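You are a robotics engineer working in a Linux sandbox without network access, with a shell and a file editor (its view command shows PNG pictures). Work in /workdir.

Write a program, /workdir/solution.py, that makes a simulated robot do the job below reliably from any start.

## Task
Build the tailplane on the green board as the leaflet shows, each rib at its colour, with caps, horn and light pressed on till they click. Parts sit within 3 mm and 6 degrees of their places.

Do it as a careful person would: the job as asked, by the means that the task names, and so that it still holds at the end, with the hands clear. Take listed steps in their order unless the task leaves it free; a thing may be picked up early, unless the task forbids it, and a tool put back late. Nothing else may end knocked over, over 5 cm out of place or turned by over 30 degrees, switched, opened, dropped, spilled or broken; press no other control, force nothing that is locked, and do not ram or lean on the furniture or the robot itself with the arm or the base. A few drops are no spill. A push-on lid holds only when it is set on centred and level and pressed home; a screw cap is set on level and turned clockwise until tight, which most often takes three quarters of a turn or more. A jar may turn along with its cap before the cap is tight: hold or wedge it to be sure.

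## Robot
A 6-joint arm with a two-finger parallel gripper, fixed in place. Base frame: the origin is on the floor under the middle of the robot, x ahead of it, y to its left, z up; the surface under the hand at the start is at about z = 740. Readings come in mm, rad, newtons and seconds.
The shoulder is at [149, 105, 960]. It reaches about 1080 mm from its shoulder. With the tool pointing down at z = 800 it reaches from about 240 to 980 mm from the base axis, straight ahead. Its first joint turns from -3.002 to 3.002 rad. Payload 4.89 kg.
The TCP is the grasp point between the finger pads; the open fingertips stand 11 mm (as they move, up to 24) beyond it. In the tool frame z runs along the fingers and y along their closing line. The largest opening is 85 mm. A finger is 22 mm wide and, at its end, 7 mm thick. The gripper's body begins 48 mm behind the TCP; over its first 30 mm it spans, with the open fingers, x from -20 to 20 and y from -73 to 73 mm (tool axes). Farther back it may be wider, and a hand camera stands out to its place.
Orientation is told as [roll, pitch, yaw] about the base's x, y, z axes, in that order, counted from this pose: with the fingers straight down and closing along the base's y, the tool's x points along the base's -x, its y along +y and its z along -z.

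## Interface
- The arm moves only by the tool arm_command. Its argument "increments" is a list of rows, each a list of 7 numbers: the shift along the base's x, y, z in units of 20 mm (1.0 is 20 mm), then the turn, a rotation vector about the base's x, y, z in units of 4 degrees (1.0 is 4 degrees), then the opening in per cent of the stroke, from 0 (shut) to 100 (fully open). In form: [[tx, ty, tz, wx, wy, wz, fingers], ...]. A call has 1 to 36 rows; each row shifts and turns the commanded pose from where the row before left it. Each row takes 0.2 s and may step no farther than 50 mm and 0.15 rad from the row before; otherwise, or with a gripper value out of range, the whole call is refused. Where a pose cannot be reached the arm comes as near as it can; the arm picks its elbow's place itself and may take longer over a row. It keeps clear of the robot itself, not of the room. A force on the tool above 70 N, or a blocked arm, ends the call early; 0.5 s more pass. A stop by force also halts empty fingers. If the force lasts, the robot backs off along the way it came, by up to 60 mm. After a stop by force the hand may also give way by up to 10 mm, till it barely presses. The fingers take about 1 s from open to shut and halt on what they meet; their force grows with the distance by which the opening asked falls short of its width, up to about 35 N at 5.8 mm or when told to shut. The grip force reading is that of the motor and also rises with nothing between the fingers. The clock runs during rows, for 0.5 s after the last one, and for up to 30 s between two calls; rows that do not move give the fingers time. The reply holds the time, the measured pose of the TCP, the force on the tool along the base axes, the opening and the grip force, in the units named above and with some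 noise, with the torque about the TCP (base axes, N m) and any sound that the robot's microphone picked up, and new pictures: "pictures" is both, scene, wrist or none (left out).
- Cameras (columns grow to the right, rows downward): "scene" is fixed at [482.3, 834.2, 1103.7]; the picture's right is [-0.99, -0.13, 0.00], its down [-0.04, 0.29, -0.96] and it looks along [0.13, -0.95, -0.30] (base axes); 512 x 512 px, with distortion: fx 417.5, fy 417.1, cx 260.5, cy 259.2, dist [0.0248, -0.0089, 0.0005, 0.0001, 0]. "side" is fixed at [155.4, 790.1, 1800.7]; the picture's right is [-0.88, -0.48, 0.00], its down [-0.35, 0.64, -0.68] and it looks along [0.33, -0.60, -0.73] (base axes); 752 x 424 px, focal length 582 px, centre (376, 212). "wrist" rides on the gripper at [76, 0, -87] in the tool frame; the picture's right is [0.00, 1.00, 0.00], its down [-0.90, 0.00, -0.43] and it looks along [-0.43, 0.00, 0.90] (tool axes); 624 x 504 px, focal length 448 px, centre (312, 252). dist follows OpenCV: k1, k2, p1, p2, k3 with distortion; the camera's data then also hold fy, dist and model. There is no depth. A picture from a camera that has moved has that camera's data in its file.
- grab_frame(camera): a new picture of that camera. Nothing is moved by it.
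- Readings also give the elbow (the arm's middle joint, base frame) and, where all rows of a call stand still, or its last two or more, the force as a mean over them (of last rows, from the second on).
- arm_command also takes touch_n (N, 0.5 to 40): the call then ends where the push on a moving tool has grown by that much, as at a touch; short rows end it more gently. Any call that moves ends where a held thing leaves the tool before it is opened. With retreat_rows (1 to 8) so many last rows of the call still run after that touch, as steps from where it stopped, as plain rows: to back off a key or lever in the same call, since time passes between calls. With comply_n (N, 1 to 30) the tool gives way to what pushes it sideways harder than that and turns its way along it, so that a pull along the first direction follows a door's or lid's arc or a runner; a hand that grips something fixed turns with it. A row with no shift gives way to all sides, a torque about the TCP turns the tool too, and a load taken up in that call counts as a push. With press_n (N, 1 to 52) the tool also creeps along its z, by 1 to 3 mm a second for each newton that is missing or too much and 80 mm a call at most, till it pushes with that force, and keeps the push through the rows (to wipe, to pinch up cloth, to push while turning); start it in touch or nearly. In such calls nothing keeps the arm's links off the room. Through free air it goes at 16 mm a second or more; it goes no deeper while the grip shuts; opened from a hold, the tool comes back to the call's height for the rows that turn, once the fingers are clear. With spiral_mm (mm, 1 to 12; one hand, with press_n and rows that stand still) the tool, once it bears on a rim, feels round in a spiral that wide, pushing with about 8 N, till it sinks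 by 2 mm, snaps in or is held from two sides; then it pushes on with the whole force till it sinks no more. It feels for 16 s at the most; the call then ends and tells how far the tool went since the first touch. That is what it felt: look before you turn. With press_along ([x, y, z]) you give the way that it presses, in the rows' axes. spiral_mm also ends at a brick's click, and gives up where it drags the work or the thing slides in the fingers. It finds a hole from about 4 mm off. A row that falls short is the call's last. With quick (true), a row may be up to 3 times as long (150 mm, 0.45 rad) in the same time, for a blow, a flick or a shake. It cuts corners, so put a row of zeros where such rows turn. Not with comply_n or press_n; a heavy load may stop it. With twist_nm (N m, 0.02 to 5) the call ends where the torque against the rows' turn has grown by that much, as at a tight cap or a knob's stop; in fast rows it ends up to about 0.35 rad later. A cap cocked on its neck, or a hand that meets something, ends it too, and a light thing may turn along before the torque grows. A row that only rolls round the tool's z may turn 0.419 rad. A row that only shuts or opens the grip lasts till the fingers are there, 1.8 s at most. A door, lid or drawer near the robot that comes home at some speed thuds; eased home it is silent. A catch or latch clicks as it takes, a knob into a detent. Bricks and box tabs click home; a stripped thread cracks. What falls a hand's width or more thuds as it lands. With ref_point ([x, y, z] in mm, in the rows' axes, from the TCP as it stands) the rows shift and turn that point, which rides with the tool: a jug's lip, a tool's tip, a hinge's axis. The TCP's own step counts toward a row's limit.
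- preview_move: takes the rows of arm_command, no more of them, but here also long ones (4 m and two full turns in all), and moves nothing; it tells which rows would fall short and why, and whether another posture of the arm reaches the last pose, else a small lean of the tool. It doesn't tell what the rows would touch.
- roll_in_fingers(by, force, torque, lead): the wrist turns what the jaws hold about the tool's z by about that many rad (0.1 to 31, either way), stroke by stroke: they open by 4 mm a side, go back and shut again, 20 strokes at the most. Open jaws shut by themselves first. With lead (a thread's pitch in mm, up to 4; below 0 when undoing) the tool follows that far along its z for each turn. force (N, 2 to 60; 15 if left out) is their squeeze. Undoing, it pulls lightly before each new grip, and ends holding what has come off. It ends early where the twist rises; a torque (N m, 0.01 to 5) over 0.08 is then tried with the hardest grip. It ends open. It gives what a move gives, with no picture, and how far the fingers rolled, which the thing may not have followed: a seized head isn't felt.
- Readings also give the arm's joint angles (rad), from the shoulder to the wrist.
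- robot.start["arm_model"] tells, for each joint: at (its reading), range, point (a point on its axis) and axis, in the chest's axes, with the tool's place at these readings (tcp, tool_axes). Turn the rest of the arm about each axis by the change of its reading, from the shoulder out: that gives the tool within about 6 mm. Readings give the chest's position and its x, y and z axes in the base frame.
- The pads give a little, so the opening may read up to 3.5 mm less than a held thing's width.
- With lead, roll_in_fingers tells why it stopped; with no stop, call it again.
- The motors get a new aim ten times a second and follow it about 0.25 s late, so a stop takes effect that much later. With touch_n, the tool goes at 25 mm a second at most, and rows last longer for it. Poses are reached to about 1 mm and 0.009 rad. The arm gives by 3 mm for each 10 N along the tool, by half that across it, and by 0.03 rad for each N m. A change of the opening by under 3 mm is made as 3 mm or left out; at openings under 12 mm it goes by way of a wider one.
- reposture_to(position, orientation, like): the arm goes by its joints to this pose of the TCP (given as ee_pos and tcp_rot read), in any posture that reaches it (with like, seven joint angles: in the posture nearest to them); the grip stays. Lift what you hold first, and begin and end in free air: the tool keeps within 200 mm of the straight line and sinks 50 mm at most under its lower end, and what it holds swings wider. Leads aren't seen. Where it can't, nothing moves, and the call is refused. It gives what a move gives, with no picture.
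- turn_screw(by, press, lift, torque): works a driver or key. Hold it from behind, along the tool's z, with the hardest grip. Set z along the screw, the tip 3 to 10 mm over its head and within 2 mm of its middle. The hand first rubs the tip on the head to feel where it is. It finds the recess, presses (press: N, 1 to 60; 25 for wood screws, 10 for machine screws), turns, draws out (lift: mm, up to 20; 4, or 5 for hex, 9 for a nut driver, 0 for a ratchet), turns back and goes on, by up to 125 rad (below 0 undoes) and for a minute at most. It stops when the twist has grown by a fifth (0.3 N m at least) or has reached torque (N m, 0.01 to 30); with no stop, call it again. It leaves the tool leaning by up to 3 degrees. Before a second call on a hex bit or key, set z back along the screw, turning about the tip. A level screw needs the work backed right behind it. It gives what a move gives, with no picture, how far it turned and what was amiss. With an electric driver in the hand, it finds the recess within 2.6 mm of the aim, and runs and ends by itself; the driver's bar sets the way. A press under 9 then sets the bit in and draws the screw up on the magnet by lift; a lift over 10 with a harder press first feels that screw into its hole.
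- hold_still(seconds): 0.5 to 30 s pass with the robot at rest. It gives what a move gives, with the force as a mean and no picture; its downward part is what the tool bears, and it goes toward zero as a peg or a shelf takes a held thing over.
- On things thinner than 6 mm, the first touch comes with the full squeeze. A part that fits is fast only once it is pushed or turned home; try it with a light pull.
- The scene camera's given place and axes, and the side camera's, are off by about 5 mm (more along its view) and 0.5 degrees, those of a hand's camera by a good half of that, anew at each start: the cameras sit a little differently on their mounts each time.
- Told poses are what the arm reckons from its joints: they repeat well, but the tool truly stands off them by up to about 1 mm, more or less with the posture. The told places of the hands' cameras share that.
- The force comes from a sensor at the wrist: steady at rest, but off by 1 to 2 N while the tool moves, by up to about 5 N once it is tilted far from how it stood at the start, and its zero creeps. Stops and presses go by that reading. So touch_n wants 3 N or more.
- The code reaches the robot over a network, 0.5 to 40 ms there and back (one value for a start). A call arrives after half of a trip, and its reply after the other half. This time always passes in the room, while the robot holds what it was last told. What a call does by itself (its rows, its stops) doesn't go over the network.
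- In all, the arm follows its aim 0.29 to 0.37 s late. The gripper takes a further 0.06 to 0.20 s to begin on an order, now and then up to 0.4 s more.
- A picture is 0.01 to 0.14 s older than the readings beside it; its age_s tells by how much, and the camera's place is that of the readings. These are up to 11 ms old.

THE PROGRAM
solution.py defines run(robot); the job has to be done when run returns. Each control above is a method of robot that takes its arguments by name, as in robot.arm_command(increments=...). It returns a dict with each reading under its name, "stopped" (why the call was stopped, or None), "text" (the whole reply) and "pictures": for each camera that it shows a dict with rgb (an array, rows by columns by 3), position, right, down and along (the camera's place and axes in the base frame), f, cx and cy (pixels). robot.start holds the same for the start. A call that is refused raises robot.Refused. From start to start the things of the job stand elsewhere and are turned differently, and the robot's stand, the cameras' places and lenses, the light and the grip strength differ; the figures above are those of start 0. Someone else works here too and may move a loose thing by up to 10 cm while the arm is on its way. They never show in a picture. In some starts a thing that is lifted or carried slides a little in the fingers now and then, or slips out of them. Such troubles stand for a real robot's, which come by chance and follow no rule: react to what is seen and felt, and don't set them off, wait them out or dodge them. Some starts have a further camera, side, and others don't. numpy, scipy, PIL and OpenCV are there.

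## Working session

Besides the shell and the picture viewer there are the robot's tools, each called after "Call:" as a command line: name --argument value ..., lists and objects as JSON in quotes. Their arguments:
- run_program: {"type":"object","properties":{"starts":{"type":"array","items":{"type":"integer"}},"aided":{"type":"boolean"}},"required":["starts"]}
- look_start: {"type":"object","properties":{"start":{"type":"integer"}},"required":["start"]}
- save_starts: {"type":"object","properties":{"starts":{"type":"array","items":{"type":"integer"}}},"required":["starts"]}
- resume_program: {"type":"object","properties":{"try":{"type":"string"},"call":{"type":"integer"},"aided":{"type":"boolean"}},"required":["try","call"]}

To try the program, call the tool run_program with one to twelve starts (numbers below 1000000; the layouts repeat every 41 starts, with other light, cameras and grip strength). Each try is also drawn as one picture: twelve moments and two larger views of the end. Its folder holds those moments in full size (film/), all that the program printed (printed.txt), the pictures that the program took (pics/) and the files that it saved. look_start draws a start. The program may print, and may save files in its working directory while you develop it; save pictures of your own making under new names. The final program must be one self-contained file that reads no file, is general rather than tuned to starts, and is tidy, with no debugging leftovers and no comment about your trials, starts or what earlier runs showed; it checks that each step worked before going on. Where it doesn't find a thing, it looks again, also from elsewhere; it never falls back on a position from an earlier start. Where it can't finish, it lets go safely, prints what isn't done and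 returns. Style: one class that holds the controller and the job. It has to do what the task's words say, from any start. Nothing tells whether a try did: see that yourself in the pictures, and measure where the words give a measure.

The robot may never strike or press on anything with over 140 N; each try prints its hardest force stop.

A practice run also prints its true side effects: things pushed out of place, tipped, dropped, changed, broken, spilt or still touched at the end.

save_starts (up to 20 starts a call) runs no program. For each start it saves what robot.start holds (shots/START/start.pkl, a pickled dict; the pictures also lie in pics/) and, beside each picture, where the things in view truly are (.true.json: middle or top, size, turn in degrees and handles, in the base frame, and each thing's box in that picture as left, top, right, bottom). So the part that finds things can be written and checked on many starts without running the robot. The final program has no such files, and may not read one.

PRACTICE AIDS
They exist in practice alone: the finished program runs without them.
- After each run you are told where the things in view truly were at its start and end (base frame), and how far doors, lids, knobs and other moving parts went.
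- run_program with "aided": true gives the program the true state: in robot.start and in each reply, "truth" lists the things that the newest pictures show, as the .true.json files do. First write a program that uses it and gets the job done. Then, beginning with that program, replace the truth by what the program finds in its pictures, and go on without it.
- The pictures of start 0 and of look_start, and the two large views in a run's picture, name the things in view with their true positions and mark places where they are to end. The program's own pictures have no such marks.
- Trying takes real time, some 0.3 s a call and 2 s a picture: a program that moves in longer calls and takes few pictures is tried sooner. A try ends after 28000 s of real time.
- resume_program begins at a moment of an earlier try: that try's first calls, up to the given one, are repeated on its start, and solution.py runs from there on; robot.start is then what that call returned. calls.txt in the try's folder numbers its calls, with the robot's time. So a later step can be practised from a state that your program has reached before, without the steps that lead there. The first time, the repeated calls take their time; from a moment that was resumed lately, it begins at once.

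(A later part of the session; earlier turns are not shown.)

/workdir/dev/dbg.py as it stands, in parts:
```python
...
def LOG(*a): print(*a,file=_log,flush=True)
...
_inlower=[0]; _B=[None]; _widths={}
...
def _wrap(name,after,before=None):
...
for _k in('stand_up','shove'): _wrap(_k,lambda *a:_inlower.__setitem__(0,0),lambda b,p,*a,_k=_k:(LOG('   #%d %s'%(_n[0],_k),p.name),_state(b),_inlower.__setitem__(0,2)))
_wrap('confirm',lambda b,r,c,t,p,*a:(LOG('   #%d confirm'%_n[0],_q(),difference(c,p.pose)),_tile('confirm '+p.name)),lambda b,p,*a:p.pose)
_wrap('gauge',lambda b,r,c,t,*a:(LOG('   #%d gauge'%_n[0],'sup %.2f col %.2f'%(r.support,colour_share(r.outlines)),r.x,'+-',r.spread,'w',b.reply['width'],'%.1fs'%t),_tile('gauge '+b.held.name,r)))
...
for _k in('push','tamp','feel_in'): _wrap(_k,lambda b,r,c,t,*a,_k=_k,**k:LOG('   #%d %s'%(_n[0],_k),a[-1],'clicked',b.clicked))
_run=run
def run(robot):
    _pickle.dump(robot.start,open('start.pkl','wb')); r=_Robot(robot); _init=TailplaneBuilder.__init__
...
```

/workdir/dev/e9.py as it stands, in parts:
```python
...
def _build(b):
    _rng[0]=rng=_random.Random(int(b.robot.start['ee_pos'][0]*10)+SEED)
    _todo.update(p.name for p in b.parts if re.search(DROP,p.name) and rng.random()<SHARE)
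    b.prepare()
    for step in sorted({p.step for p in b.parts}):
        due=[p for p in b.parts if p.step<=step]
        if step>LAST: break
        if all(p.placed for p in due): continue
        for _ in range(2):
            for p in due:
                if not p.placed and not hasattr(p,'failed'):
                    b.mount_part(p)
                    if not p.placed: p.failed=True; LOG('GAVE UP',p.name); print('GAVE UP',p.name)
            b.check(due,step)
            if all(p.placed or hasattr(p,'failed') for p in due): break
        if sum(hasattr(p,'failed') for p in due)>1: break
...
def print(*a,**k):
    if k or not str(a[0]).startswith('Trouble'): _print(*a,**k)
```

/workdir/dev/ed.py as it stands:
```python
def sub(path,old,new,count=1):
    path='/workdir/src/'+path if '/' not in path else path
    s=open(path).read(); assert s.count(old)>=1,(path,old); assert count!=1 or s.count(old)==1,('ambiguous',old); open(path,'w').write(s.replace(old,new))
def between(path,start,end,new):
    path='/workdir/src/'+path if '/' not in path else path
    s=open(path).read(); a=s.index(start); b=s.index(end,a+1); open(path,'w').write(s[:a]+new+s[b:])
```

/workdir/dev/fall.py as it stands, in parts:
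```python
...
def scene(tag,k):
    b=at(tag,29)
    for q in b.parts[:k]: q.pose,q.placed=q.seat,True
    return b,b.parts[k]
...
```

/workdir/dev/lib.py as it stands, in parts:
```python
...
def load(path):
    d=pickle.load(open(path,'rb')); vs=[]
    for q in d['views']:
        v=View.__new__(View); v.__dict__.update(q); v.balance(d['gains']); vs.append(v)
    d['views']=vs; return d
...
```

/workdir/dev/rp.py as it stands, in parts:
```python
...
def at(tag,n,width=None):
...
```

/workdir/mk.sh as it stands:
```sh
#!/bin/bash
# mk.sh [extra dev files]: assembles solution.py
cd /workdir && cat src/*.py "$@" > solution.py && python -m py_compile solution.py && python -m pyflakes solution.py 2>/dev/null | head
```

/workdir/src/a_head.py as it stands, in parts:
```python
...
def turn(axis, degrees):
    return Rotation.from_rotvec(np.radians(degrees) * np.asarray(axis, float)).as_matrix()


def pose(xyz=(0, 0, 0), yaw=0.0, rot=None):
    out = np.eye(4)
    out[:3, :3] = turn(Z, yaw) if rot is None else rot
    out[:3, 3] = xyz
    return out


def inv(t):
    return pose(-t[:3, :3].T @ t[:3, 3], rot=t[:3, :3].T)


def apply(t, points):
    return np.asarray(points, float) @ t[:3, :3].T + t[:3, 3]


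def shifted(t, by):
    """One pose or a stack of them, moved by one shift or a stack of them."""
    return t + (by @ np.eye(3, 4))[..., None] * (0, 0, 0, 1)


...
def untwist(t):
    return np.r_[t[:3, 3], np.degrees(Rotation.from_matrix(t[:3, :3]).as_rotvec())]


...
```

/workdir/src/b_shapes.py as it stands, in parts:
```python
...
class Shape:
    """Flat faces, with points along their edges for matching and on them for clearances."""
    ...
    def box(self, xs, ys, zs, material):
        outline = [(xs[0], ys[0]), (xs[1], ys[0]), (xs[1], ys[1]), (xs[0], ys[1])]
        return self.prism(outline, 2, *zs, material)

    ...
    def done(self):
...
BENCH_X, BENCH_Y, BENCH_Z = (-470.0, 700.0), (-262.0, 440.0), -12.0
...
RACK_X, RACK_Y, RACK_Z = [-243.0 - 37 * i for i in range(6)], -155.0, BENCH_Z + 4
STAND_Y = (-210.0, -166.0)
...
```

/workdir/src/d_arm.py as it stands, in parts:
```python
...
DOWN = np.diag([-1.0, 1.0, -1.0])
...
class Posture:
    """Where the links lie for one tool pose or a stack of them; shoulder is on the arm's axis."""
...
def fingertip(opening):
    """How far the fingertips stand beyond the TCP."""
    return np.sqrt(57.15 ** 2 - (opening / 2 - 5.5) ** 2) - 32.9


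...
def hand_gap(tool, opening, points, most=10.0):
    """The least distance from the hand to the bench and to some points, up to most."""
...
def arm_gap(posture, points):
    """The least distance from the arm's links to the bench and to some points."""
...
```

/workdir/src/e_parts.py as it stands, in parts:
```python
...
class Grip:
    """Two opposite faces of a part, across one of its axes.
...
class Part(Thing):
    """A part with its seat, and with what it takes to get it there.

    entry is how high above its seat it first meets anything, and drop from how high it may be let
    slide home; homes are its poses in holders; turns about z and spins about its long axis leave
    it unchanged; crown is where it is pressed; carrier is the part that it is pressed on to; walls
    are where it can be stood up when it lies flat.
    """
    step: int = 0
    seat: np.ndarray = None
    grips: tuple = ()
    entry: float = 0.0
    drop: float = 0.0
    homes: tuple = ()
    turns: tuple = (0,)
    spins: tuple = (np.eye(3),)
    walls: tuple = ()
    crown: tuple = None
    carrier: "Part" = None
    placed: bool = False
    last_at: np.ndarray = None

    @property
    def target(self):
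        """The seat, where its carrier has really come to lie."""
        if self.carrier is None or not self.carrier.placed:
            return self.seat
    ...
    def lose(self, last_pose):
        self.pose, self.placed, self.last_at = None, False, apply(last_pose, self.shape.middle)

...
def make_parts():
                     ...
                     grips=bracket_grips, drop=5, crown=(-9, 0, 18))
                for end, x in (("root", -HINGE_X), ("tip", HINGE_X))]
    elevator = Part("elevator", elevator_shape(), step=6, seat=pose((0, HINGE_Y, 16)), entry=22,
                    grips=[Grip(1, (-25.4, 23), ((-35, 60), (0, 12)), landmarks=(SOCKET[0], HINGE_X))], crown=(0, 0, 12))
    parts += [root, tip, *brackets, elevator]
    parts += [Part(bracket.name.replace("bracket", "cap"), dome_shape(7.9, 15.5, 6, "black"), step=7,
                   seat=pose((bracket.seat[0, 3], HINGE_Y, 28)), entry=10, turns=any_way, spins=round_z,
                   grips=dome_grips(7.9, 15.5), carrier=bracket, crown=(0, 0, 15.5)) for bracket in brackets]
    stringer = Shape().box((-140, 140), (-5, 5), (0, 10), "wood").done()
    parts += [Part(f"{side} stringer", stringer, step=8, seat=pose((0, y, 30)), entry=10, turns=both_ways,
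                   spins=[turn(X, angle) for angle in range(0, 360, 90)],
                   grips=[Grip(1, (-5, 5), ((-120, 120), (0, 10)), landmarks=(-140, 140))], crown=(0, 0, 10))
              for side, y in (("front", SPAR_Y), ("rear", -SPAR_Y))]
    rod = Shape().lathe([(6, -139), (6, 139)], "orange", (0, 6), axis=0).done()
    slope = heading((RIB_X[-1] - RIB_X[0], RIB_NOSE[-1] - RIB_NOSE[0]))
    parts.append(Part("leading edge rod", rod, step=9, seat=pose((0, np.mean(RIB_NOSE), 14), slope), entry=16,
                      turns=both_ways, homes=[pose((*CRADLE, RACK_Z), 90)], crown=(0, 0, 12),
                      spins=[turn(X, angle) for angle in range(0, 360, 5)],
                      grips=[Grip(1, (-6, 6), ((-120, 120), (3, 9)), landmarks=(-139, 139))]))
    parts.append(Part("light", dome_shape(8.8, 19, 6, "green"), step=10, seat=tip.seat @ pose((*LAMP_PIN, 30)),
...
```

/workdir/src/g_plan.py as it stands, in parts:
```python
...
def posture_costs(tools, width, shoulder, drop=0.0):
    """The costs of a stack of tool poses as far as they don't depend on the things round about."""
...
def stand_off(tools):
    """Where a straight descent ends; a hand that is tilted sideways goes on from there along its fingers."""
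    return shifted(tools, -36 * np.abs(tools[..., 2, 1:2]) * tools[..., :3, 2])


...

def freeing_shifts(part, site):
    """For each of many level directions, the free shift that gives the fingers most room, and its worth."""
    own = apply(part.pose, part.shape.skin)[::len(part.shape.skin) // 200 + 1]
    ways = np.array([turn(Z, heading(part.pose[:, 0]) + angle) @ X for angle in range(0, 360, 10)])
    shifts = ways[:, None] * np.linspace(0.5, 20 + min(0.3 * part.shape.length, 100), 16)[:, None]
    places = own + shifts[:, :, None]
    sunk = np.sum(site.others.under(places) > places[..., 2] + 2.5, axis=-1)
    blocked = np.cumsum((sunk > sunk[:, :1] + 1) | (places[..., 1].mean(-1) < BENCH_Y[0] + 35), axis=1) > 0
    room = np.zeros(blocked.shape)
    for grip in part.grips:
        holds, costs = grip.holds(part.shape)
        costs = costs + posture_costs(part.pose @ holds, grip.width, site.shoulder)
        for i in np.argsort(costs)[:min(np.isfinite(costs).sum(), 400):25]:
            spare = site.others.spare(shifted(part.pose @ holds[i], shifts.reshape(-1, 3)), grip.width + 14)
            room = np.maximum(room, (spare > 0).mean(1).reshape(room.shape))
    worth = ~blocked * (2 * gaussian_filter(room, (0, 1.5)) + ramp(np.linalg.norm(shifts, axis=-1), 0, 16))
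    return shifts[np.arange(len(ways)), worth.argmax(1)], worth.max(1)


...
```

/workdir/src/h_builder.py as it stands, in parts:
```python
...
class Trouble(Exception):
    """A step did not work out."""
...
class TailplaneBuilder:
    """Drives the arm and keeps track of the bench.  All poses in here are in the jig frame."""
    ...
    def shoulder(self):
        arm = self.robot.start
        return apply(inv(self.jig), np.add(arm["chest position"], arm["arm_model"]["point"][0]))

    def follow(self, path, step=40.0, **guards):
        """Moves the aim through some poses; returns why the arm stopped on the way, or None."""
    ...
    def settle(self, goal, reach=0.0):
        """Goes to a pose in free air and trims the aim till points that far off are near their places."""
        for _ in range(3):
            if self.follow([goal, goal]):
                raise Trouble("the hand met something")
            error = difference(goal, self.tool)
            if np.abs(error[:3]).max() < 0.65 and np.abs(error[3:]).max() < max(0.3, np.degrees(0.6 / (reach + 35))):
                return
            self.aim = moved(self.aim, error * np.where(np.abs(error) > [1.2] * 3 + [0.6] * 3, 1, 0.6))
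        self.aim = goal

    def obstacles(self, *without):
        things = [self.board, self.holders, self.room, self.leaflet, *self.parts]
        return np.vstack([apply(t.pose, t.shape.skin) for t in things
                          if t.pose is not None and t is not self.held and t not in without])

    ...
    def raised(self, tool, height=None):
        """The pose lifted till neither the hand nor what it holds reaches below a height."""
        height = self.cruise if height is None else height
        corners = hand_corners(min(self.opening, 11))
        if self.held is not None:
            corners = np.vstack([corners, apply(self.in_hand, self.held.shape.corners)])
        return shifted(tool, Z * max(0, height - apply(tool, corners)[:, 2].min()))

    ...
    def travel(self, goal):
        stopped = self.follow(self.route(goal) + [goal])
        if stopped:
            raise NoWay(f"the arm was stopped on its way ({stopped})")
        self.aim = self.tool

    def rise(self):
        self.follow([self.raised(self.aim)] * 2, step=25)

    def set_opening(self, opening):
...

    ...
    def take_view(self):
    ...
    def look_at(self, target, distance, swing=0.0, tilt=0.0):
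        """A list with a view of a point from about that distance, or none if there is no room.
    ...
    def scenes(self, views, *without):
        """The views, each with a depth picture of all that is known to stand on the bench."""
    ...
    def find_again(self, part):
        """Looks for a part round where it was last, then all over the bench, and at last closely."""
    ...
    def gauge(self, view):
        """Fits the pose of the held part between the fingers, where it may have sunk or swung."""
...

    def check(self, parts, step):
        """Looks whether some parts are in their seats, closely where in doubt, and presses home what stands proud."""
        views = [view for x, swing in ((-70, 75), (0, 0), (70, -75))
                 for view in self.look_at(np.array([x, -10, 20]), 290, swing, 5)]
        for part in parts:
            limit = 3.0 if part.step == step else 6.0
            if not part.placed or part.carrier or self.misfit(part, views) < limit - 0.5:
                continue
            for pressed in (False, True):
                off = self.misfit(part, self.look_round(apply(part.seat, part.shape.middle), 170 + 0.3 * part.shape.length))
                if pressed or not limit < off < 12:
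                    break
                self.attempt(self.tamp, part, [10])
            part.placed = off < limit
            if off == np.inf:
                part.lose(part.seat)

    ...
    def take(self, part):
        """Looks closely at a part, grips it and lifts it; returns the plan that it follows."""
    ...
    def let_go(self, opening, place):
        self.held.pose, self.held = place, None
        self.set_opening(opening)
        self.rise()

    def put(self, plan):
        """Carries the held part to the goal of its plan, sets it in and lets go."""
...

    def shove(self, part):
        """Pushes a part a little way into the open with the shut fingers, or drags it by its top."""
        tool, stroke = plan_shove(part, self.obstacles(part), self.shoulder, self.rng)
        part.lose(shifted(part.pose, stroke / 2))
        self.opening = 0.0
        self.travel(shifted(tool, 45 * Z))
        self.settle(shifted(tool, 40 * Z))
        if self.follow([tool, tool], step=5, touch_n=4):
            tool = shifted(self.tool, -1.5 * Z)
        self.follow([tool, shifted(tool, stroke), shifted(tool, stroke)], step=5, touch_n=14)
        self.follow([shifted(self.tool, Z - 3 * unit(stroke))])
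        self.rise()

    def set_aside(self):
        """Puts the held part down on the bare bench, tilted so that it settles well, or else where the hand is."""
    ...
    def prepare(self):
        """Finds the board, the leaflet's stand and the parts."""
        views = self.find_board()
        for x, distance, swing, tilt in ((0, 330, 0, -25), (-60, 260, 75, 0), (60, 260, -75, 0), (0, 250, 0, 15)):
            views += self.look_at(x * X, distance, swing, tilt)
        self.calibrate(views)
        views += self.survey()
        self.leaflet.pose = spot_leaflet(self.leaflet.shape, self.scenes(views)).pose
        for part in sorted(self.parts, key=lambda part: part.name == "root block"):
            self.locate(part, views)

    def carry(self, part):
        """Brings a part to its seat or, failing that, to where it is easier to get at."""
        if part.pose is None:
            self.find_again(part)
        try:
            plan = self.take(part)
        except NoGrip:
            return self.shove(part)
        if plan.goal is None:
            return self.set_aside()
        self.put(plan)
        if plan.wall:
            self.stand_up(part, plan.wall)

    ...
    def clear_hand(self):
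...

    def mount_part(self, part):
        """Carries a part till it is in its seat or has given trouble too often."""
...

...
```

```bash
cd /workdir; grep -n -i -E "force on the tool|above|70" runs/023_start14/log.txt | grep -i -v -E "touch|misfit|gauge|locate|plan|confirm" | cut -c1-260 | head -5; awk '/after #519/,/after #545/' runs/023_start14/log.txt | cut -c1-200; awk '/after #274/,/after #293/' runs/023_start14/log.txt | cut -c1-220;  sed -n '/^def horn_shape/,/^def make\|^def leaflet/p' src/b_shapes.py | head -48
```

```text
88:   offset board sup 0.74 col 0.70 [-0.2 -0.4 -0.1  0.   0.   0. ]
110:   offset board sup 0.70 col 1.00 [0.3 0.5 0.1 0.  0.  0.1]
153:      #266 {} tcp [-95.8 -70.3 104.1] F [-0.2  0.1 -0.2] T [-2. -4. -2.] w 0.0  
194:   FORCED DROP tip bracket 0.39 [-127.5   52.7   70.8]
195:   find_again tip bracket [-127.5   52.7   70.8]
== tip cap (after #519, t=1182)
   plan cost 21.5 w 16 open 30 tip [ 4. -0.  4.] lean 60 30  goal [ 190.  -214.   -11.9   -0.    -0.  -120. ] 7.2s
   #521 confirm sup 0.58 col 1.00 [ 1.1 -0.4 -0.  -0.  -0.   0.7]
   #526 took w 15.5
      #527 {} tcp [ 182.8 -227.7   88.1] F [ 1.4 -0.4  0.1] T [ 5. 17. 10.] w 0.0 stopped in row 26: the held thing left the tool; the commanded pose is now the measured one 
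   !! #527 follow: the tip cap slipped out of the fingers 
   !! #527 put: the tip cap slipped out of the fingers 
   find_again tip cap [ 191.2 -212.6   28.8]
   #536 locate tip cap           0.95 [ 156. -254.   -4.] up [-0.0, -0.0, 1.0] yaw -0 0s
   #545 locate tip cap           0.92 [ 156. -255.   -4.] up [0.0, 0.0, 1.0] yaw -0 0s
== tip cap (after #545, t=1254)
== root bracket (after #274, t=564)
   plan cost PINCH 11.0 w 58 open 72 tip [-35.   1.   9.] lean 6 2.5s
   #277 confirm sup 0.61 col 1.00 [ 1.5 -0.1  0.1  0.  -0.  -0.6]
   #283 took w 25.9
      #284 {} tcp [-102.9  -30.2  110.2] F [ 0.1 -0.1 -0.1] T [4. 1. 0.] w 0.0 stopped in row 3: the held thing left the tool; the commanded pose is now the measured one 
   !! #284 follow: the root bracket slipped out of the fingers 
   !! #284 set_aside: the root bracket slipped out of the fingers 
   find_again root bracket [-102.3  -21.1   46. ]
   #293 locate root bracket      0.60 [-103.  -21.   10.] up [-0.17, 0.0, -0.99] yaw 91 13s
== root bracket (after #293, t=618)
def horn_shape():
    shape = Shape(1.5).box((-7.3, 7.3), (-4.8, 4.8), (-9.4, 0), "red")
    shape.box((-11.9, 11.9), (-8.8, 8.8), (0, 3.7), "red")
    return shape.prism([(-11.3, 3.7), (11.3, 3.7), (5, 30.5), (-5, 30.5)], 1, -3, 3, "red").done()


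def board_shape():
    shape = Shape().box((-205, 205), (-115, 119), (BENCH_Z, 0), "wood")
    shape.mark(oblong((-205, 205), (-115, 119)), 2, 0, 1, "board")
    for x, colour in zip(RIB_X, RIB_COLOURS):
        shape.mark(circle((x, 0), 7.4), 2, 0.05, 1, colour)
    for sx in (-1, 1):
        shape.box((sx * HINGE_X - 15, sx * HINGE_X + 15), (-102, -66), (0, 10), "wood")
        for y in (-SPAR_Y, SPAR_Y):
            stop = [(sx * x, z) for x, z in ((170.4, 0), (182, 0), (182, 6), (172.4, 6), (170.4, 3))]
            shape.prism(stop, 1, y - 12, y + 12, "wood")
            for sy in (-1, 1):
                cleat = [(y + sy * d, z) for d, z in ((4.9, 0), (12, 0), (12, 14), (6.9, 14), (4.9, 11))]
                shape.prism(cleat, 0, sx * 51 - 11, sx * 51 + 11, "wood")
    return shape.done()


RACK_X, RACK_Y, RACK_Z = [-243.0 - 37 * i for i in range(6)], -155.0, BENCH_Z + 4
STAND_Y = (-210.0, -166.0)
CRADLE = (331.0, -15.0)
HOLDER = (352.0, -210.0, 3.0)


def holders_shape():
    """The rib rack, the spar stands, the rod's cradles and the horn's holder."""
    shape = Shape()

    def comb(ends, slots, width, height):
        cuts = [p for centre in sorted(slots) for p in notch(centre, width, height, 4)]
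        outline = [(ends[0], 0), (ends[0], height)] + cuts + [(ends[1], height), (ends[1], 0)]
        return np.array(outline) + (0, BENCH_Z)

    for y in (-19, 19, 53):
        shape.prism(comb((-444, -227), RACK_X, 7, 16), 1, RACK_Y + y - 5, RACK_Y + y + 5, "wood")
    for x in (-90, 90):
        shape.prism(comb((-226, -150), STAND_Y, 10, 16), 0, x - 10, x + 10, "wood")
    for y in (-91, 91):
        shape.prism(comb((CRADLE[0] - 13, CRADLE[0] + 13), CRADLE[:1], 13, 10), 1,
                    CRADLE[1] + y - 8, CRADLE[1] + y + 8, "wood")
    x, y, z = HOLDER
    shape.box((x - 22, x + 22), (y - 15, y + 15), (BENCH_Z, z), "wood")
    return shape.mark(oblong((x - 5.7, x + 5.7), (y - 8.2, y + 8.2)), 2, z, 1, "hole").done()
```

```bash
cd /workdir; for f in runs/016_start4 runs/02*; do awk -v f=$(basename $f) 'BEGIN{printf "%s: ", f} /^==/{n=$2" "$3} /took w/&&n~/spar|stringer|red rib|rod|leading/{printf "%s ", $4} END{print ""}' $f/log.txt; done; python - <<'EOF'
import json,glob
j=json.load(open(glob.glob('/workdir/shots/14/pics/*scene.true.json')[0]))
for t in (j if isinstance(j,list) else j.get('things',j)): print(t['name'],t.get('size'),end='; ')
EOF
```

```text
016_start4: 9.3 9.3 6.1 9.9 9.9 11.6 
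020_start7: 10.1 10.1 10.1 10.1 11.5 11.5 
021_start11: 8.8 
021_start12: 9.0 9.0 9.3 6.1 
022_start11: 8.8 28.0 8.8 8.8 8.8 6.0 6.0 
022_start12: 9.0 29.4 9.0 9.3 9.3 6.1 16.3 33.9 6.1 
023_start13: 8.7 8.7 6.0 9.9 9.9 9.9 11.7 12.0 
023_start14: 8.9 8.9 5.9 10.0 10.7 10.7 10.7 10.7 10.7 10.0 11.5 11.5 
023_start15: 9.0 9.0 5.9 10.1 11.3 10.9 10.9 10.9 10.9 10.1 10.1 11.7 11.7 
main spar [340.0, 9.0, 28.0]; hinge spar [340.0, 9.0, 28.0]; red rib [6.0, 165.0, 34.0]; yellow rib [6.0, 160.0, 34.0]; green rib [6.0, 155.0, 34.0]; blue rib [6.0, 149.0, 34.0]; black rib [6.0, 144.0, 34.0]; white rib [6.0, 139.0, 34.0]; root block [20.0, 167.0, 34.0]; tip block [51.0, 137.0, 40.0]; hinge bracket [18.0, 76.0, 28.0]; hinge bracket [18.0, 76.0, 28.0]; elevator [300.0, 53.0, 12.0]; stringer [280.0, 10.0, 11.0]; stringer [280.0, 10.0, 11.0]; leading edge rod [278.0, 12.0, 12.0]; 
```

```bash
cd /workdir; grep -n "stopped in row" runs/023_start14/log.txt | grep -v ": touch" | cut -c1-260 | head; grep -i -E "force|stop" runs/023_start14/calls.txt | grep -v "as much as" | head -5 | cut -c1-250
```

```text
117:      #194 {} tcp [-292.2   71.8   80. ] F [-1.1  0.1  0.4] T [ -3. -14.  -1.] w 18.5 stopped in row 12: the held thing left the tool; the commanded pose is now the measured one 
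160:      #284 {} tcp [-102.9  -30.2  110.2] F [ 0.1 -0.1 -0.1] T [4. 1. 0.] w 0.0 stopped in row 3: the held thing left the tool; the commanded pose is now the measured one 
271:      #527 {} tcp [ 182.8 -227.7   88.1] F [ 1.4 -0.4  0.1] T [ 5. 17. 10.] w 0.0 stopped in row 26: the held thing left the tool; the commanded pose is now the measured one 
565:      #1014 {'press_n': 25} tcp [179.2   8.1  77.4] F [ 0.1 -0.7  2.7] T [5. 9. 0.] w 0.0 stopped in row 6: the force on the tool passed its limit at 70 N (the readings are from after the stop); the commanded pose is now the measured one heard: snap | stop
```

```bash
cd /workdir; sed -n 548,568p runs/023_start14/log.txt | cut -c1-200; grep -h "press_n" runs/023*/log.txt | cut -c1-140 | awk '{$1=$1};1' | sed 's/T \[.*\] w/w/' | head -40
```

```text
      #993 {} tcp [176.5   8.4  71.3] F [-0.8 -3.2 12.2] T [-6. 10.  1.] w 18.1  
      #994 {} tcp [176.5   8.2  70.8] F [-0.2  0.4 14.3] T [2. 8. 2.] w 18.1  
      #995 {} tcp [176.5   8.1  70.3] F [-0.5 -0.2 17.1] T [4. 7. 2.] w 18.1  
   lower drop 0 short 3.8 off [ 1.1  0.4  3.8  0.3 -0.2 -0. ]
   #997 gauge sup 0.84 col 1.00 [ 0.2  0.1 -0.6 -0.   0.7  0. ] +- [0.7 0.2 0.8 0.7 2.6 0.7] w 18.1 0.1s
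   offset tip block sup 0.07 col 0.00 [0. 0. 0. 0. 0. 0.]
      #1000 {'touch_n': 9} tcp [176.    8.   71.6] F [ 0.6 -0.   0.7] T [ 0. 12.  2.] w 18.1 stopped in row 6: touch 
      #1001 {} tcp [176.    8.   71.5] F [ 0.4 -0.8  4.7] T [-1. 14.  1.] w 18.1  
      #1002 {} tcp [176.    8.   71.5] F [-0.  -1.5  8. ] T [-4. 15.  2.] w 18.1  
      #1003 {} tcp [176.    8.1  71.5] F [-0.  -2.   9.9] T [-4. 18.  2.] w 18.1  
      #1004 {} tcp [176.1   8.1  71.2] F [-0.6 -2.8 13.4] T [-8. 16.  1.] w 18.1  
      #1005 {} tcp [176.1   8.2  70.8] F [-1.5 -1.2 15.9] T [-3. 18.  1.] w 18.1  
      #1006 {} tcp [176.    8.2  70.7] F [ 1.  -1.3 16.5] T [-1. 11.  2.] w 18.1  
   lower drop 0 short 4.8 off [ 0.6  0.5  4.8  0.1 -0.5 -0.1]
      #1007 {'press_n': 22} tcp [176.    8.2  69.7] F [ 0.7 -2.4 20.5] T [-3. 10.  2.] w 18.1  
   #1008 push [22] clicked False
      #1013 {'touch_n': 5} tcp [178.6   8.   82.3] F [ 0.3 -0.1  1.6] T [ 1.  7. -1.] w 0.0 stopped in row 6: touch 
      #1014 {'press_n': 25} tcp [179.2   8.1  77.4] F [ 0.1 -0.7  2.7] T [5. 9. 0.] w 0.0 stopped in row 6: the force on the tool passed its limit at 70 N (the readings are from after the stop); the c
      #1015 {} tcp [179.    8.   87.2] F [ 0.6 -0.1 -0.2] T [ 2.  9. -1.] w 0.0  stops so far: 1, the hardest at 70 N
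   #1015 push (25, 38, 51) clicked True
      #1016 {} tcp [178.9   7.7 104.2] F [ 0.6 -0.3 -0.3] T [ 5.  9. -1.] w 0.0  stops so far: 1, the hardest at 70 N
#430 {'press_n': 22} tcp [-102.3 -80.6 54.5] F [ 0.6 -4.2 21. ] w 15.3
#439 {'press_n': 25} tcp [-101.7 -85.2 65.8] F [ 1.8 -5.6 25.3] w 0.0 heard: snap
#513 {'press_n': 22} tcp [110.7 -99.9 54.1] F [-0.6 -0.7 22.9] w 15.6
#520 {'press_n': 25} tcp [100.8 -83.8 65.7] F [-0.9 -5.2 23.7] w 0.0 heard: snap
#672 {'press_n': 22} tcp [-48.6 -86.4 62.4] F [-0.5 -2. 21.3] w 6.0 heard: snap
#475 {'press_n': 22} tcp [-101.9 -84.1 56.4] F [-1.4 -6.5 22.6] w 15.5 heard: snap
#558 {'press_n': 22} tcp [102.5 -84.4 59.1] F [-0.4 -3.2 21.1] w 15.5
#565 {'press_n': 25} tcp [102.4 -83.7 66. ] F [-1. -3.4 24.7] w 0.0
#566 {'press_n': 38} tcp [102.9 -84. 65.1] F [-2.7 -7. 37.3] w 0.0 heard: snap
#1007 {'press_n': 22} tcp [176. 8.2 69.7] F [ 0.7 -2.4 20.5] w 18.1
#1014 {'press_n': 25} tcp [179.2 8.1 77.4] F [ 0.1 -0.7 2.7] w 0.0 stopped in row 6: the force on the tool passed its
#1057 {'press_n': 22} tcp [-49.9 -86.3 62.5] F [ 0.1 -3.5 21.1] w 5.9 heard: snap | stops so far: 1, the hardest at
#430 {'press_n': 22} tcp [-103.2 -85. 55.7] F [-0. -1.4 20.2] w 16.0
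#437 {'press_n': 25} tcp [-102. -83.5 66.2] F [ 1.1 -5.6 25.8] w 0.0 heard: snap
#481 {'press_n': 22} tcp [102. -84.6 55.9] F [-0.5 -5.6 21.2] w 15.2 heard: snap
#917 {'press_n': 22} tcp [177.9 8.4 62.2] F [ 0.4 -0.6 21.5] w 17.2 heard: snap
#933 {'press_n': 22} tcp [-50.6 -86.2 63.1] F [-0. -3.7 21.6] w 5.9
#940 {'press_n': 25} tcp [-50.9 -86.2 83.4] F [-1.3 -7.3 24.1] w 0.0 heard: snap
```

```bash
cd /workdir/dev; cat > /tmp/e.py <<'EOF'
from ed import *
H='h_builder.py'; E='e_parts.py'; G='g_plan.py'
sub(E,'''carrier is the part that it is pressed on to; walls
    are where it can be stood up when it lies flat.''','''carrier is the part that it is pressed on to; walls
    are where it can be stood up when it lies flat; trestles are where a bar that is a little higher
    than wide can be rolled over when it lies on its side.''')
sub(E,'''    walls: tuple = ()
''','''    walls: tuple = ()
    trestles: tuple = ()
''')
sub(E,'''    stringer = Shape().box((-140, 140), (-5, 5), (0, 10), "wood").done()
''','''    stringer = Shape().box((-140, 140), (-5, 5), (0, 11), "wood").done()
    trestles = [pose((x - 18.5, RACK_Y + 17, BENCH_Z + 16), 90) for x in RACK_X[:-1]]
    trestles.append(pose((0, np.mean(STAND_Y), BENCH_Z + 16)))
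''')
sub(E,'''                   spins=[turn(X, angle) for angle in range(0, 360, 90)],
                   grips=[Grip(1, (-5, 5), ((-120, 120), (0, 10)), landmarks=(-140, 140))], crown=(0, 0, 10))''','''                   spins=[turn(X, angle) for angle in range(0, 360, 90)], trestles=trestles,
                   grips=[Grip(1, (-5, 5), ((-120, 120), (0, 11)), landmarks=(-140, 140))], crown=(0, 0, 11))''')
sub(G,'''def freeing_shifts(part, site):''','''def tipping_places(part, in_hand, opening, points, shoulder):
    """Poses of a held bar on its edge on a trestle, from which it tips on to its next side; the best first."""
    places = []
    for trestle, shift, yaw, tilt in itertools.product(part.trestles, (-22, 0, 22), (0, 180), (-58, 58)):
        place = pose(rot=turn(Z, yaw) @ turn(X, tilt)) @ pose(-part.shape.middle)
        places.append(trestle @ shifted(place, X * shift + Z * (1 - apply(place, part.shape.corners)[:, 2].min())))
    tools = np.array(places) @ inv(in_hand)
    costs = posture_costs(tools, opening, shoulder)
    for i in np.flatnonzero(np.isfinite(costs)):
        gap = min(hand_gap(tools[i], opening, points), arm_gap(Posture(tools[i], shoulder), points) + 4)
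        costs[i] += np.inf if gap < 3 else 0.01 * np.linalg.norm(places[i][:3, 3] - shoulder) - gap
    return [places[i] for i in np.argsort(costs) if costs[i] < np.inf]


def freeing_shifts(part, site):''')
sub(H,'''        self.set_opening(opening)
        self.rise()
''','''        self.set_opening(opening)
        self.follow([stand_off(self.aim)] + [self.raised(stand_off(self.aim))] * 2, step=25)
''')
sub(H,'''    def shove(self, part):''','''    def roll_over(self):
        """Turns the held bar on to its next side."""
        part, opening = self.held, self.reply["width"] + 11
        for place in tipping_places(part, self.in_hand, opening, self.obstacles(), self.shoulder)[:8]:
            with contextlib.suppress(NoWay):
                self.travel(self.raised(place @ inv(self.in_hand), 35))
                self.gauge(self.take_view())
                tool = place @ inv(self.in_hand)
                self.settle(shifted(tool, 12 * Z))
                self.follow([tool, tool], step=4, touch_n=4)
                self.let_go(opening, place)
                return part.lose(place)
        raise Trouble(f"there is no room to roll the {part.name} over")

    def shove(self, part):''')
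sub(H,'''            return self.set_aside()
        self.put(plan)''','''            return self.set_aside()
        if part.trestles and self.reply["width"] > plan.grip.width + 0.45:
            return self.roll_over()
        self.put(plan)''')
sub('/workdir/dev/dbg.py',"""_wrap('confirm',""","""_wrap('roll_over',lambda b,*a:(_inlower.__setitem__(0,0),LOG('   #%d rolled over; stand_up'%_n[0])),lambda b:_inlower.__setitem__(0,2))
_wrap('confirm',""")
EOF
PYTHONPATH=. python /tmp/e.py; cat > t22.py <<'EOF'
from rp import *
import sys
for run in sorted(glob.glob('/workdir/runs/01[5-9]*')+glob.glob('/workdir/runs/02*')):
    tag=os.path.basename(run)
    try: b=at(tag,60)
    except Exception as e: print(tag,'skip'); continue
    for p in b.parts:
        if p.step<8: p.pose,p.placed=p.seat,True
    p=b.P['front stringer']; 
    if p.pose is None: continue
    b.reply={'width':10.8}
    out=[]
    for x,side,ln in ((100,1,0),(100,-1,0),(100,1,20),(50,1,0),(0,1,0),(100,1,-20)):
        hold=pose((x,0,2.5),rot=turn(Y,ln)@turn(Z,90-90*side)@DOWN)@pose(-Z*fingertip(10))
        b.held=p; b.in_hand=inv(hold)
        pl=tipping_places(p,b.in_hand,22,b.obstacles(),b.shoulder)
        out.append('%d%s'%(len(pl),'' if not pl else '@%.0f,%.0f'%tuple((pl[0]@hold)[:2,3])))
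    print(tag,b.shoulder.round(),*out)
EOF
python t22.py
```

```text
015_start10 [ 148. -694.  209.] 32@-122,-206 32@-122,-206 0 11@-280,-210 0 0
015_start4 [-153. -744.  208.] 32@122,-206 32@-280,-260 0 11@-243,-210 0 0
015_start9 [-148. -645.  208.] 29@-317,-60 29@-280,-260 0 11@-243,-210 0 0
016_start0 [-101. -645.  208.] 27@-317,-60 25@-280,-260 0 11@-280,-210 0 0
016_start2 [-101. -695.  207.] 31@-317,-60 28@-280,-260 0 11@-280,-210 0 0
016_start4 [-153. -744.  208.] 32@122,-206 32@-280,-260 0 11@-243,-210 0 0
017_start3 [ -51. -795.  208.] 27@122,-206 27@-122,-206 0 11@28,-206 4@0,-206 0
017_start5 [-150. -745.  208.] 32@122,-206 32@-280,-260 0 11@-243,-210 0 0
018_start5 skip
019_start6 [   1. -745.  208.] 25@-317,-60 22@-243,-260 0 9@-280,-210 0 0
019_start7 [ 108. -613.  208.] 25@-280,-260 25@-280,-260 0 10@-280,-210 0 0
020_start7 skip
021_start11 [-152. -645.  208.] 29@-317,-60 29@-280,-260 0 11@-243,-210 0 0
021_start12 [  -1. -695.  208.] 25@-317,-60 22@-243,-260 0 9@-280,-210 0 0
022_start11 [-151. -645.  208.] 29@-317,-60 29@-280,-260 0 11@-243,-210 0 0
022_start12 [  -1. -695.  208.] 25@-317,-60 22@-243,-260 0 9@-280,-210 0 0
023_start13 [ 157. -663.  209.] 31@-280,-260 31@-243,-260 0 11@-280,-210 0 0
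023_start14 [-151. -746.  208.] 32@122,-206 32@-280,-260 0 11@-243,-210 0 0
023_start15 [-102. -795.  209.] 32@122,-206 29@-280,-260 0 15@28,-206 6@-22,-206 0
```

```bash
cd /workdir/dev; cat res.py x1.py; head -c 600 st.py
```

```text
"""res.py tag call ...: writes dev/st.py, which lets a resumed program start from the builder's state"""
import sys,glob,pickle,base64,numpy as np
sts=[]
for tag,n in zip(sys.argv[1::2],map(int,sys.argv[2::2])):
    run=glob.glob(f'/workdir/runs/{tag}*')[0]; start=pickle.load(open(run+'/start.pkl','rb'))
    f=[f for f in sorted(glob.glob(run+'/state*.pkl')) if int(f[-7:-4])<=n][-1]; print(f)
    st=pickle.load(open(f,'rb')); st['arm']={k:start[k] for k in('arm_model','chest position')}; st['n']=n
    st['t']=[float(l.split()[1]) for l in open(run+'/calls.txt') if l.split()[0]==str(n)][0]; sts.append(st)
open('/workdir/dev/st.py','w').write('''
import base64 as _b64
_STS=_pickle.loads(_b64.b64decode(%r))
_init0=TailplaneBuilder.__init__
def _init1(b,robot):
    _ST=min(_STS,key=lambda s:abs(s['t']-robot.start['time'])); _n[0]=_ST['n']
    robot.start=dict(robot.start,**_ST['arm']); robot.start['pictures']=robot.grab_frame(camera='wrist')['pictures']; _pickle.dump(robot.start,open('start.pkl','wb'))
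    _init0(b,robot); b.jig,b.gains,b.mount,b.mount_error,b.leaflet.pose=(_ST[k] for k in('jig','gains','mount','err','leaflet')); b.room.pose=np.eye(4)
    for p,(q,ok) in zip(b.parts,_ST['parts']): p.pose,p.placed=q,ok
    b.read(robot.start); b.aim=b.tool; b.opening=85.0; b.P={p.name:p for p in b.parts}
TailplaneBuilder.__init__=_init1
TailplaneBuilder.prepare=lambda b:None
''' % base64.b64encode(pickle.dumps(sts)))

def _roll(b,part,wall,pre,end):
    thickness, height = np.ptp(part.shape.corners, axis=0)[1:]
    along = apply(inv(wall.foot) @ part.pose, X * part.grips[1].best)[0]
    spot, away = (along, height - FULL_OPENING / 2, fingertip(FULL_OPENING) + 2.2), wall.foot[:3, 1]
    tools = np.array([wall.foot @ pose(spot, rot=turn(Z, yaw) @ DOWN) for yaw in (0, 180)])
    tool = tools[posture_costs(tools, FULL_OPENING, b.shoulder).argmin()]
    start = shifted(tool, away * (wall.gap + 4))
    b.opening = FULL_OPENING
    b.travel(shifted(start, 35 * Z)); b.settle(shifted(start, 20 * Z)); _inlower[0]=2
    b.follow([start, start], step=5, touch_n=7)
    b.follow([shifted(tool, -4 * away)] * 2, step=3, touch_n=7)
    radius, contact = height - 2.2, b.tool
    arc = [shifted(contact, away * ((thickness - 2.2) * np.sin(a) + (radius-pre) * np.cos(a) - height)
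                   + Z * ((radius-pre) * np.sin(a) + 2.2 * np.cos(a) - 2.2)) for a in np.radians(np.linspace(0, end, 21))]
    b.follow([arc[0]]*2)
    for k in range(0,20,4): b.follow(arc[k+1:k+5], step=3)
    b.follow([shifted(arc[-1], 8 * Z)], step=3); _inlower[0]=0
    b.rise()
def _topple(b,part,wall):
    away=wall.foot[:3,1]; tool=b.aim.copy(); mid=apply(part.pose,part.shape.middle)
    tool[:3,3]=mid*(1,1,0)+Z*(BENCH_Z+26+fingertip(0))-away*24; b.opening=0.0
    b.travel(shifted(tool,30*Z)); b.follow([tool,shifted(tool,away*28)],step=4); b.rise()
def _build(b):
    p=b.P['green rib']; wall=p.walls[0]
    for pre,end in ((1.5,84),(2.5,84),(2,80),(1.0,84),(3.5,84),(2,88)):
        LOG('--- pre',pre,end); _roll(b,p,wall,pre,end); p.lose(p.pose)
        spot=np.array([-65,-203,0.]); views=b.look_at(spot,300,-120,5)+b.look_at(spot,300,0,10)+b.look_at(spot,300,120,5)
        b.locate(p,views,[(-200,50),(-262,-100)],True)
        if p.pose[2,2]>0.9:
            _topple(b,p,wall); p.lose(p.pose); b.locate(p,b.look_at(spot,300,0,10)+b.look_at(spot,300,120,5),[(-200,50),(-262,-100)])
TailplaneBuilder.build=_build

import base64 as _b64
_STS=_pickle.loads(_b64.b64decode(b'gASVticAAAAAAABdlCh9lCiMA2ppZ5SMFm51bXB5Ll9jb3JlLm11bHRpYXJyYXmUjAxfcmVjb25zdHJ1Y3SUk5SMBW51bXB5lIwHbmRhcnJheZSTlEsAhZRDAWKUh5RSlChLAUsESwSGlGgGjAVkdHlwZZSTlIwCZjiUiYiHlFKUKEsDjAE8lE5OTkr/////Sv////9LAHSUYolDgBGTBrACqua/GPlrNTaX5j8AAAAAAAAAAMWoDQ0azIFAF/lrNTaX5r8SkwawAqrmvwAAAAAAAAAAvjeJG8RZdsAAAAAAAAAAAAAAAAAAAAAAAAAAAAAA8D/ZN/S8+oCHQAAAAAAAAAAAAAAAAAAAAAAAAAAAAAAAAAAAAAAAAPA/lHSUYowFZ2FpbnOUaAVoCEsAhZRoCoeUUpQoSwFLA4WUaBKJQxjuqzAnOhTwP8F9BPcR3O8/AAAAAAAA8D+UdJRijAVtb3VudJRoBWgISwCFlGgKh5RSlChLAUsESwSGlGgSiUOAoM8P640dSz8HRufDS93sv6DMX
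```

```bash
cd /workdir/dev; sed -i "s|f=\[f for f in sorted(glob.glob(run+'/state\*.pkl')) if int(f\[-7:-4\])<=n\]\[-1\]|f=max((int(f.split('state')[-1][:-4]),f) for f in glob.glob(run+'/state*.pkl') if int(f.split('state')[-1][:-4])<=n)[1]|" res.py; python res.py 023_start14 642 023_start15 559; cat > x2.py <<'EOF'

_tp=tipping_places; _skip=[0]
def tipping_places(*a):
    out=_tp(*a); LOG('   places',len(out)); return out[_skip[0]:]
def _build(b):
    p=b.P['front stringer']
    for k in range(4):
        _skip[0]=5*k
        try:
            if p.pose is None: b.find_again(p)
            b.take(p); b.roll_over()
        except Trouble as e: b.clear_hand()
    _skip[0]=0
    b.mount_part(p); b.check([q for q in b.parts if q.placed],8)
TailplaneBuilder.build=_build
EOF
cd ..; ./mk.sh dev/dbg.py dev/st.py dev/x2.py
```

```text
/workdir/runs/023_start14/state642.pkl
/workdir/runs/023_start15/state559.pkl
```

Call:
resume_program --try "023_start14" --call 642

```text
start 14: the program ran to its end; ended at 1801 s after 135 calls; force stops 0; side effects: none; picture: runs/024_start14/film.png
truly, at the start (base frame, mm): main spar middle [595.0, -150.0, 758.0], turned -90.0 degrees; hinge spar middle [639.0, -150.0, 758.0], turned -90.0 degrees; red rib middle [676.0, 204.0, 761.0], turned -90.0 degrees; yellow rib middle [674.0, 93.0, 761.0], turned -90.0 degrees; green rib middle [671.0, 278.0, 761.0], turned -90.0 degrees; blue rib middle [669.0, 167.0, 761.0], turned -90.0 degrees; black rib middle [666.0, 241.0, 761.0], turned -90.0 degrees; white rib middle [664.0, 130.0, 761.0], turned -90.0 degrees; root block middle [884.0, 180.0, 757.0], turned -96.0 degrees; tip block middle [849.0, 288.0, 760.0], turned -115.0 degrees; hinge bracket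 middle [976.0, 69.0, 754.0], turned -48.0 degrees; hinge bracket middle [882.0, 80.0, 754.0], turned -96.0 degrees; elevator middle [809.0, -548.0, 746.0], turned -2.0 degrees; stringer middle [812.0, -389.0, 745.0], turned 0.0 degrees; stringer middle [795.0, -436.0, 745.0], turned -1.0 degrees; leading edge rod middle [790.0, -481.0, 750.0], turned 0.0 degrees
truly, at the end (base frame, mm): main spar middle [840.0, -150.0, 766.0], turned -90.0 degrees; hinge spar middle [770.0, -150.0, 766.0], turned -90.0 degrees; red rib middle [831.0, -22.0, 775.0], turned -90.0 degrees; yellow rib middle [829.0, -73.0, 775.0], turned -90.0 degrees; green rib middle [827.0, -124.0, 775.0], turned -90.0 degrees; blue rib middle [824.0, -175.0, 775.0], turned -90.0 degrees; black rib middle [822.0, -226.0, 775.0], turned -90.0 degrees; white rib middle [820.0, -277.0, 775.0], turned -90.0 degrees; root block middle [832.0, 1.0, 775.0], turned -90.0 degrees; tip block middle [818.0, -316.0, 778.0], turned -90.0 degrees; hinge bracket middle [743.0, -48.0, 776.0], turned -90.0 degrees; hinge bracket middle [744.0, -252.0, 776.0], turned -90.0 degrees; elevator middle [717.0, -151.0, 774.0], turned -90.0 degrees; stringer middle [841.0, -149.0, 787.0], turned 90.0 degrees; stringer middle [795.0, -436.0, 745.0], turned -1.0 degrees; leading edge rod middle [790.0, -481.0, 750.0], turned 0.0 degrees
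Not in place: rear stringer, leading edge rod, light, horn.
```

```bash
cd /workdir; grep -E "==|plan|took|locate|places|gauge|rolled|!!|lower|touch" runs/024_start14/log.txt | cut -c1-160 | sed 's/  */ /g'
```

```text
== front stringer (after #643, t=1448)
 plan cost 5.4 w 10 open 24 tip [-95. 0. 3.5] lean 0 0 goal [ 0. 35. 30. 0. 0. 0.] 0.6s
 #651 took w 10.7
 places 32
 #653 gauge sup 0.48 col 1.00 [-0.1 0. -0.2 0. -2.3 0.2] +- [0.6 0.1 1.9 0.7 1.1 0.2] w 10.7 0.1s
 #655 {'touch_n': 4} tcp [-279.8 -254.6 24.3] F [1.8 0.1 2.1] T [15. 27. 6.] w 10.7 
 #657 rolled over; stand_up
 #665 locate front stringer 0.85 [-243. -161. 3.] up [0.0, 0.64, 0.77] yaw -90 11s
== front stringer (after #665, t=1505)
 plan cost 10.6 w 10 open 15 tip [95. 0. 3.5] lean 39 0 goal [ 0. 35. 30. 0. 0. 180.] 0.2s
 #673 took w 10.0
 places 33
 #675 gauge sup 0.94 col 1.00 [-0.7 -0.5 -2.4 -0. -1.3 0.2] +- [0.3 0.1 1.2 0.7 1. 0.2] w 10.0 0.2s
 #679 {'touch_n': 4} tcp [-279.4 -233.9 22.7] F [1.7 0.2 0.8] T [-6. 27. 5.] w 10.0 
 #681 rolled over; stand_up
 #689 locate front stringer 0.84 [-261. -139. 7.] up [0.0, -0.03, 1.0] yaw 91 9s
== front stringer (after #689, t=1568)
 plan cost 4.5 w 10 open 24 tip [-95. 0. 2.] lean 2 0 goal [ 0. 35. 30. 0. 0. 0.] 0.2s
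 #698 took w 11.1
 places 33
 #700 gauge sup 0.68 col 1.00 [-0.7 0.1 -0.3 -0. 0. -0.4] +- [0.2 0.1 0.5 0.5 0.3 0.1] w 10.7 0.1s
 #702 {'touch_n': 4} tcp [-280.7 -233.1 22.9] F [ 1.5 0.6 -0.9] T [-6. 17. 2.] w 10.7 
 #704 rolled over; stand_up
 #712 locate front stringer 0.82 [-296. -139. 6.] up [-0.0, -0.0, 1.0] yaw -92 10s
== front stringer (after #712, t=1627)
 plan cost 4.3 w 10 open 24 tip [95. -0. 2.] lean 0 0 goal [ 0. 35. 30. -0. -0. -180.] 0.2s
 #719 took w 10.0
 places 32
 #721 gauge sup 0.89 col 1.00 [-0.4 -0.3 -1.7 -0. -1.6 -0. ] +- [0.3 0.1 1.2 0.7 1. 0.1] w 10.0 0.1s
 #723 {'touch_n': 4} tcp [-315.2 -211.4 22.4] F [1.6 0.4 1.1] T [-7. 32. 2.] w 10.0 
 #725 rolled over; stand_up
 #733 locate front stringer 0.79 [-302. -117. 7.] up [0.0, 0.06, 1.0] yaw 81 9s
== front stringer (after #733, t=1685)
 plan cost 4.7 w 10 open 24 tip [-95. 0. 2.] lean 4 0 goal [ 0. 35. 30. 0. 0. 0.] 0.2s
 #740 took w 10.7
 places 33
 #742 gauge sup 0.46 col 1.00 [-0.3 -0.1 -0. -0. 0. 0.1] +- [0.2 0.1 0.5 0.5 0.3 0.1] w 10.7 0.1s
 #744 {'touch_n': 4} tcp [-279.8 -255.9 24.1] F [1.6 0.1 1. ] T [-6. 29. 7.] w 10.7 
 #746 rolled over; stand_up
 #754 locate front stringer 0.86 [-264. -161. 7.] up [0.0, -0.0, 1.0] yaw 92 10s
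== front stringer (after #754, t=1742)
 plan cost 4.3 w 10 open 24 tip [-95. 0. 2.] lean 0 0 goal [ 0. 35. 30. 0. 0. 0.] 0.2s
 #762 took w 10.0
 #764 gauge sup 0.45 col 1.00 [ 0.2 0.2 -0. 0. 0. 0.4] +- [0.2 0.1 0.5 0.5 0.3 0.2] w 10.0 0.1s
 #767 {'touch_n': 9} tcp [-94.4 35. 56. ] F [ 0.9 -1.6 2.8] T [-5. 6. -5.] w 10.0 
 lower drop 0 short -0.6 off [-0.2 -0.5 -0.8 -0. 0.1 -0.3]
```

```bash
cd /workdir/dev; cat > /tmp/e.py <<'EOF'
from ed import *
H='h_builder.py'
sub(H,'''    def check(self, parts, step):
        """Looks whether some parts are in their seats, closely where in doubt, and presses home what stands proud."""
''','''    def check(self, parts, step, tolerance):
        """Looks whether some parts are in their seats, closely where in doubt, and presses home what stands proud.

        The parts of earlier steps are half hidden, so they are measured less well and given more leeway.
        """
''')
sub(H,"limit = 3.0 if part.step == step else 6.0","limit = tolerance if part.step == step else 6.5")
sub(H,'''            for _ in range(3):
                for part in due:
                    self.mount_part(part)
                self.check(due, step)''','''            for tolerance in (3.0, 4.0, 5.0):
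                for part in due:
                    self.mount_part(part)
                self.check(due, step, tolerance)''')
sub(H,'''        self.leaflet.pose = spot_leaflet(self.leaflet.shape, self.scenes(views)).pose
''','''        leaflet = spot_leaflet(self.leaflet.shape, self.scenes(views))
        if leaflet.support < 0.25:
            views += [view for x in (-250, 0, 250) for view in self.look_at(np.array([x, 150, BENCH_Z]), 480, tilt=-12)]
            leaflet = spot_leaflet(self.leaflet.shape, self.scenes(views))
        self.leaflet.pose = leaflet.pose
''')
sub('/workdir/dev/e9.py','b.check(due,step)','b.check(due,step,3.0)')
sub('/workdir/dev/x2.py',',8)',',8,3.0)')
sub('/workdir/dev/dbg.py','_run=run\n','''_sl=spot_leaflet
def spot_leaflet(*a):
    s=_sl(*a); LOG('leaflet %.2f'%s.support,None if s.pose is None else untwist(s.pose)); return s
_run=run
''')
EOF
PYTHONPATH=. python /tmp/e.py; cd ..; ./mk.sh dev/dbg.py
```

```text
(no output)
```

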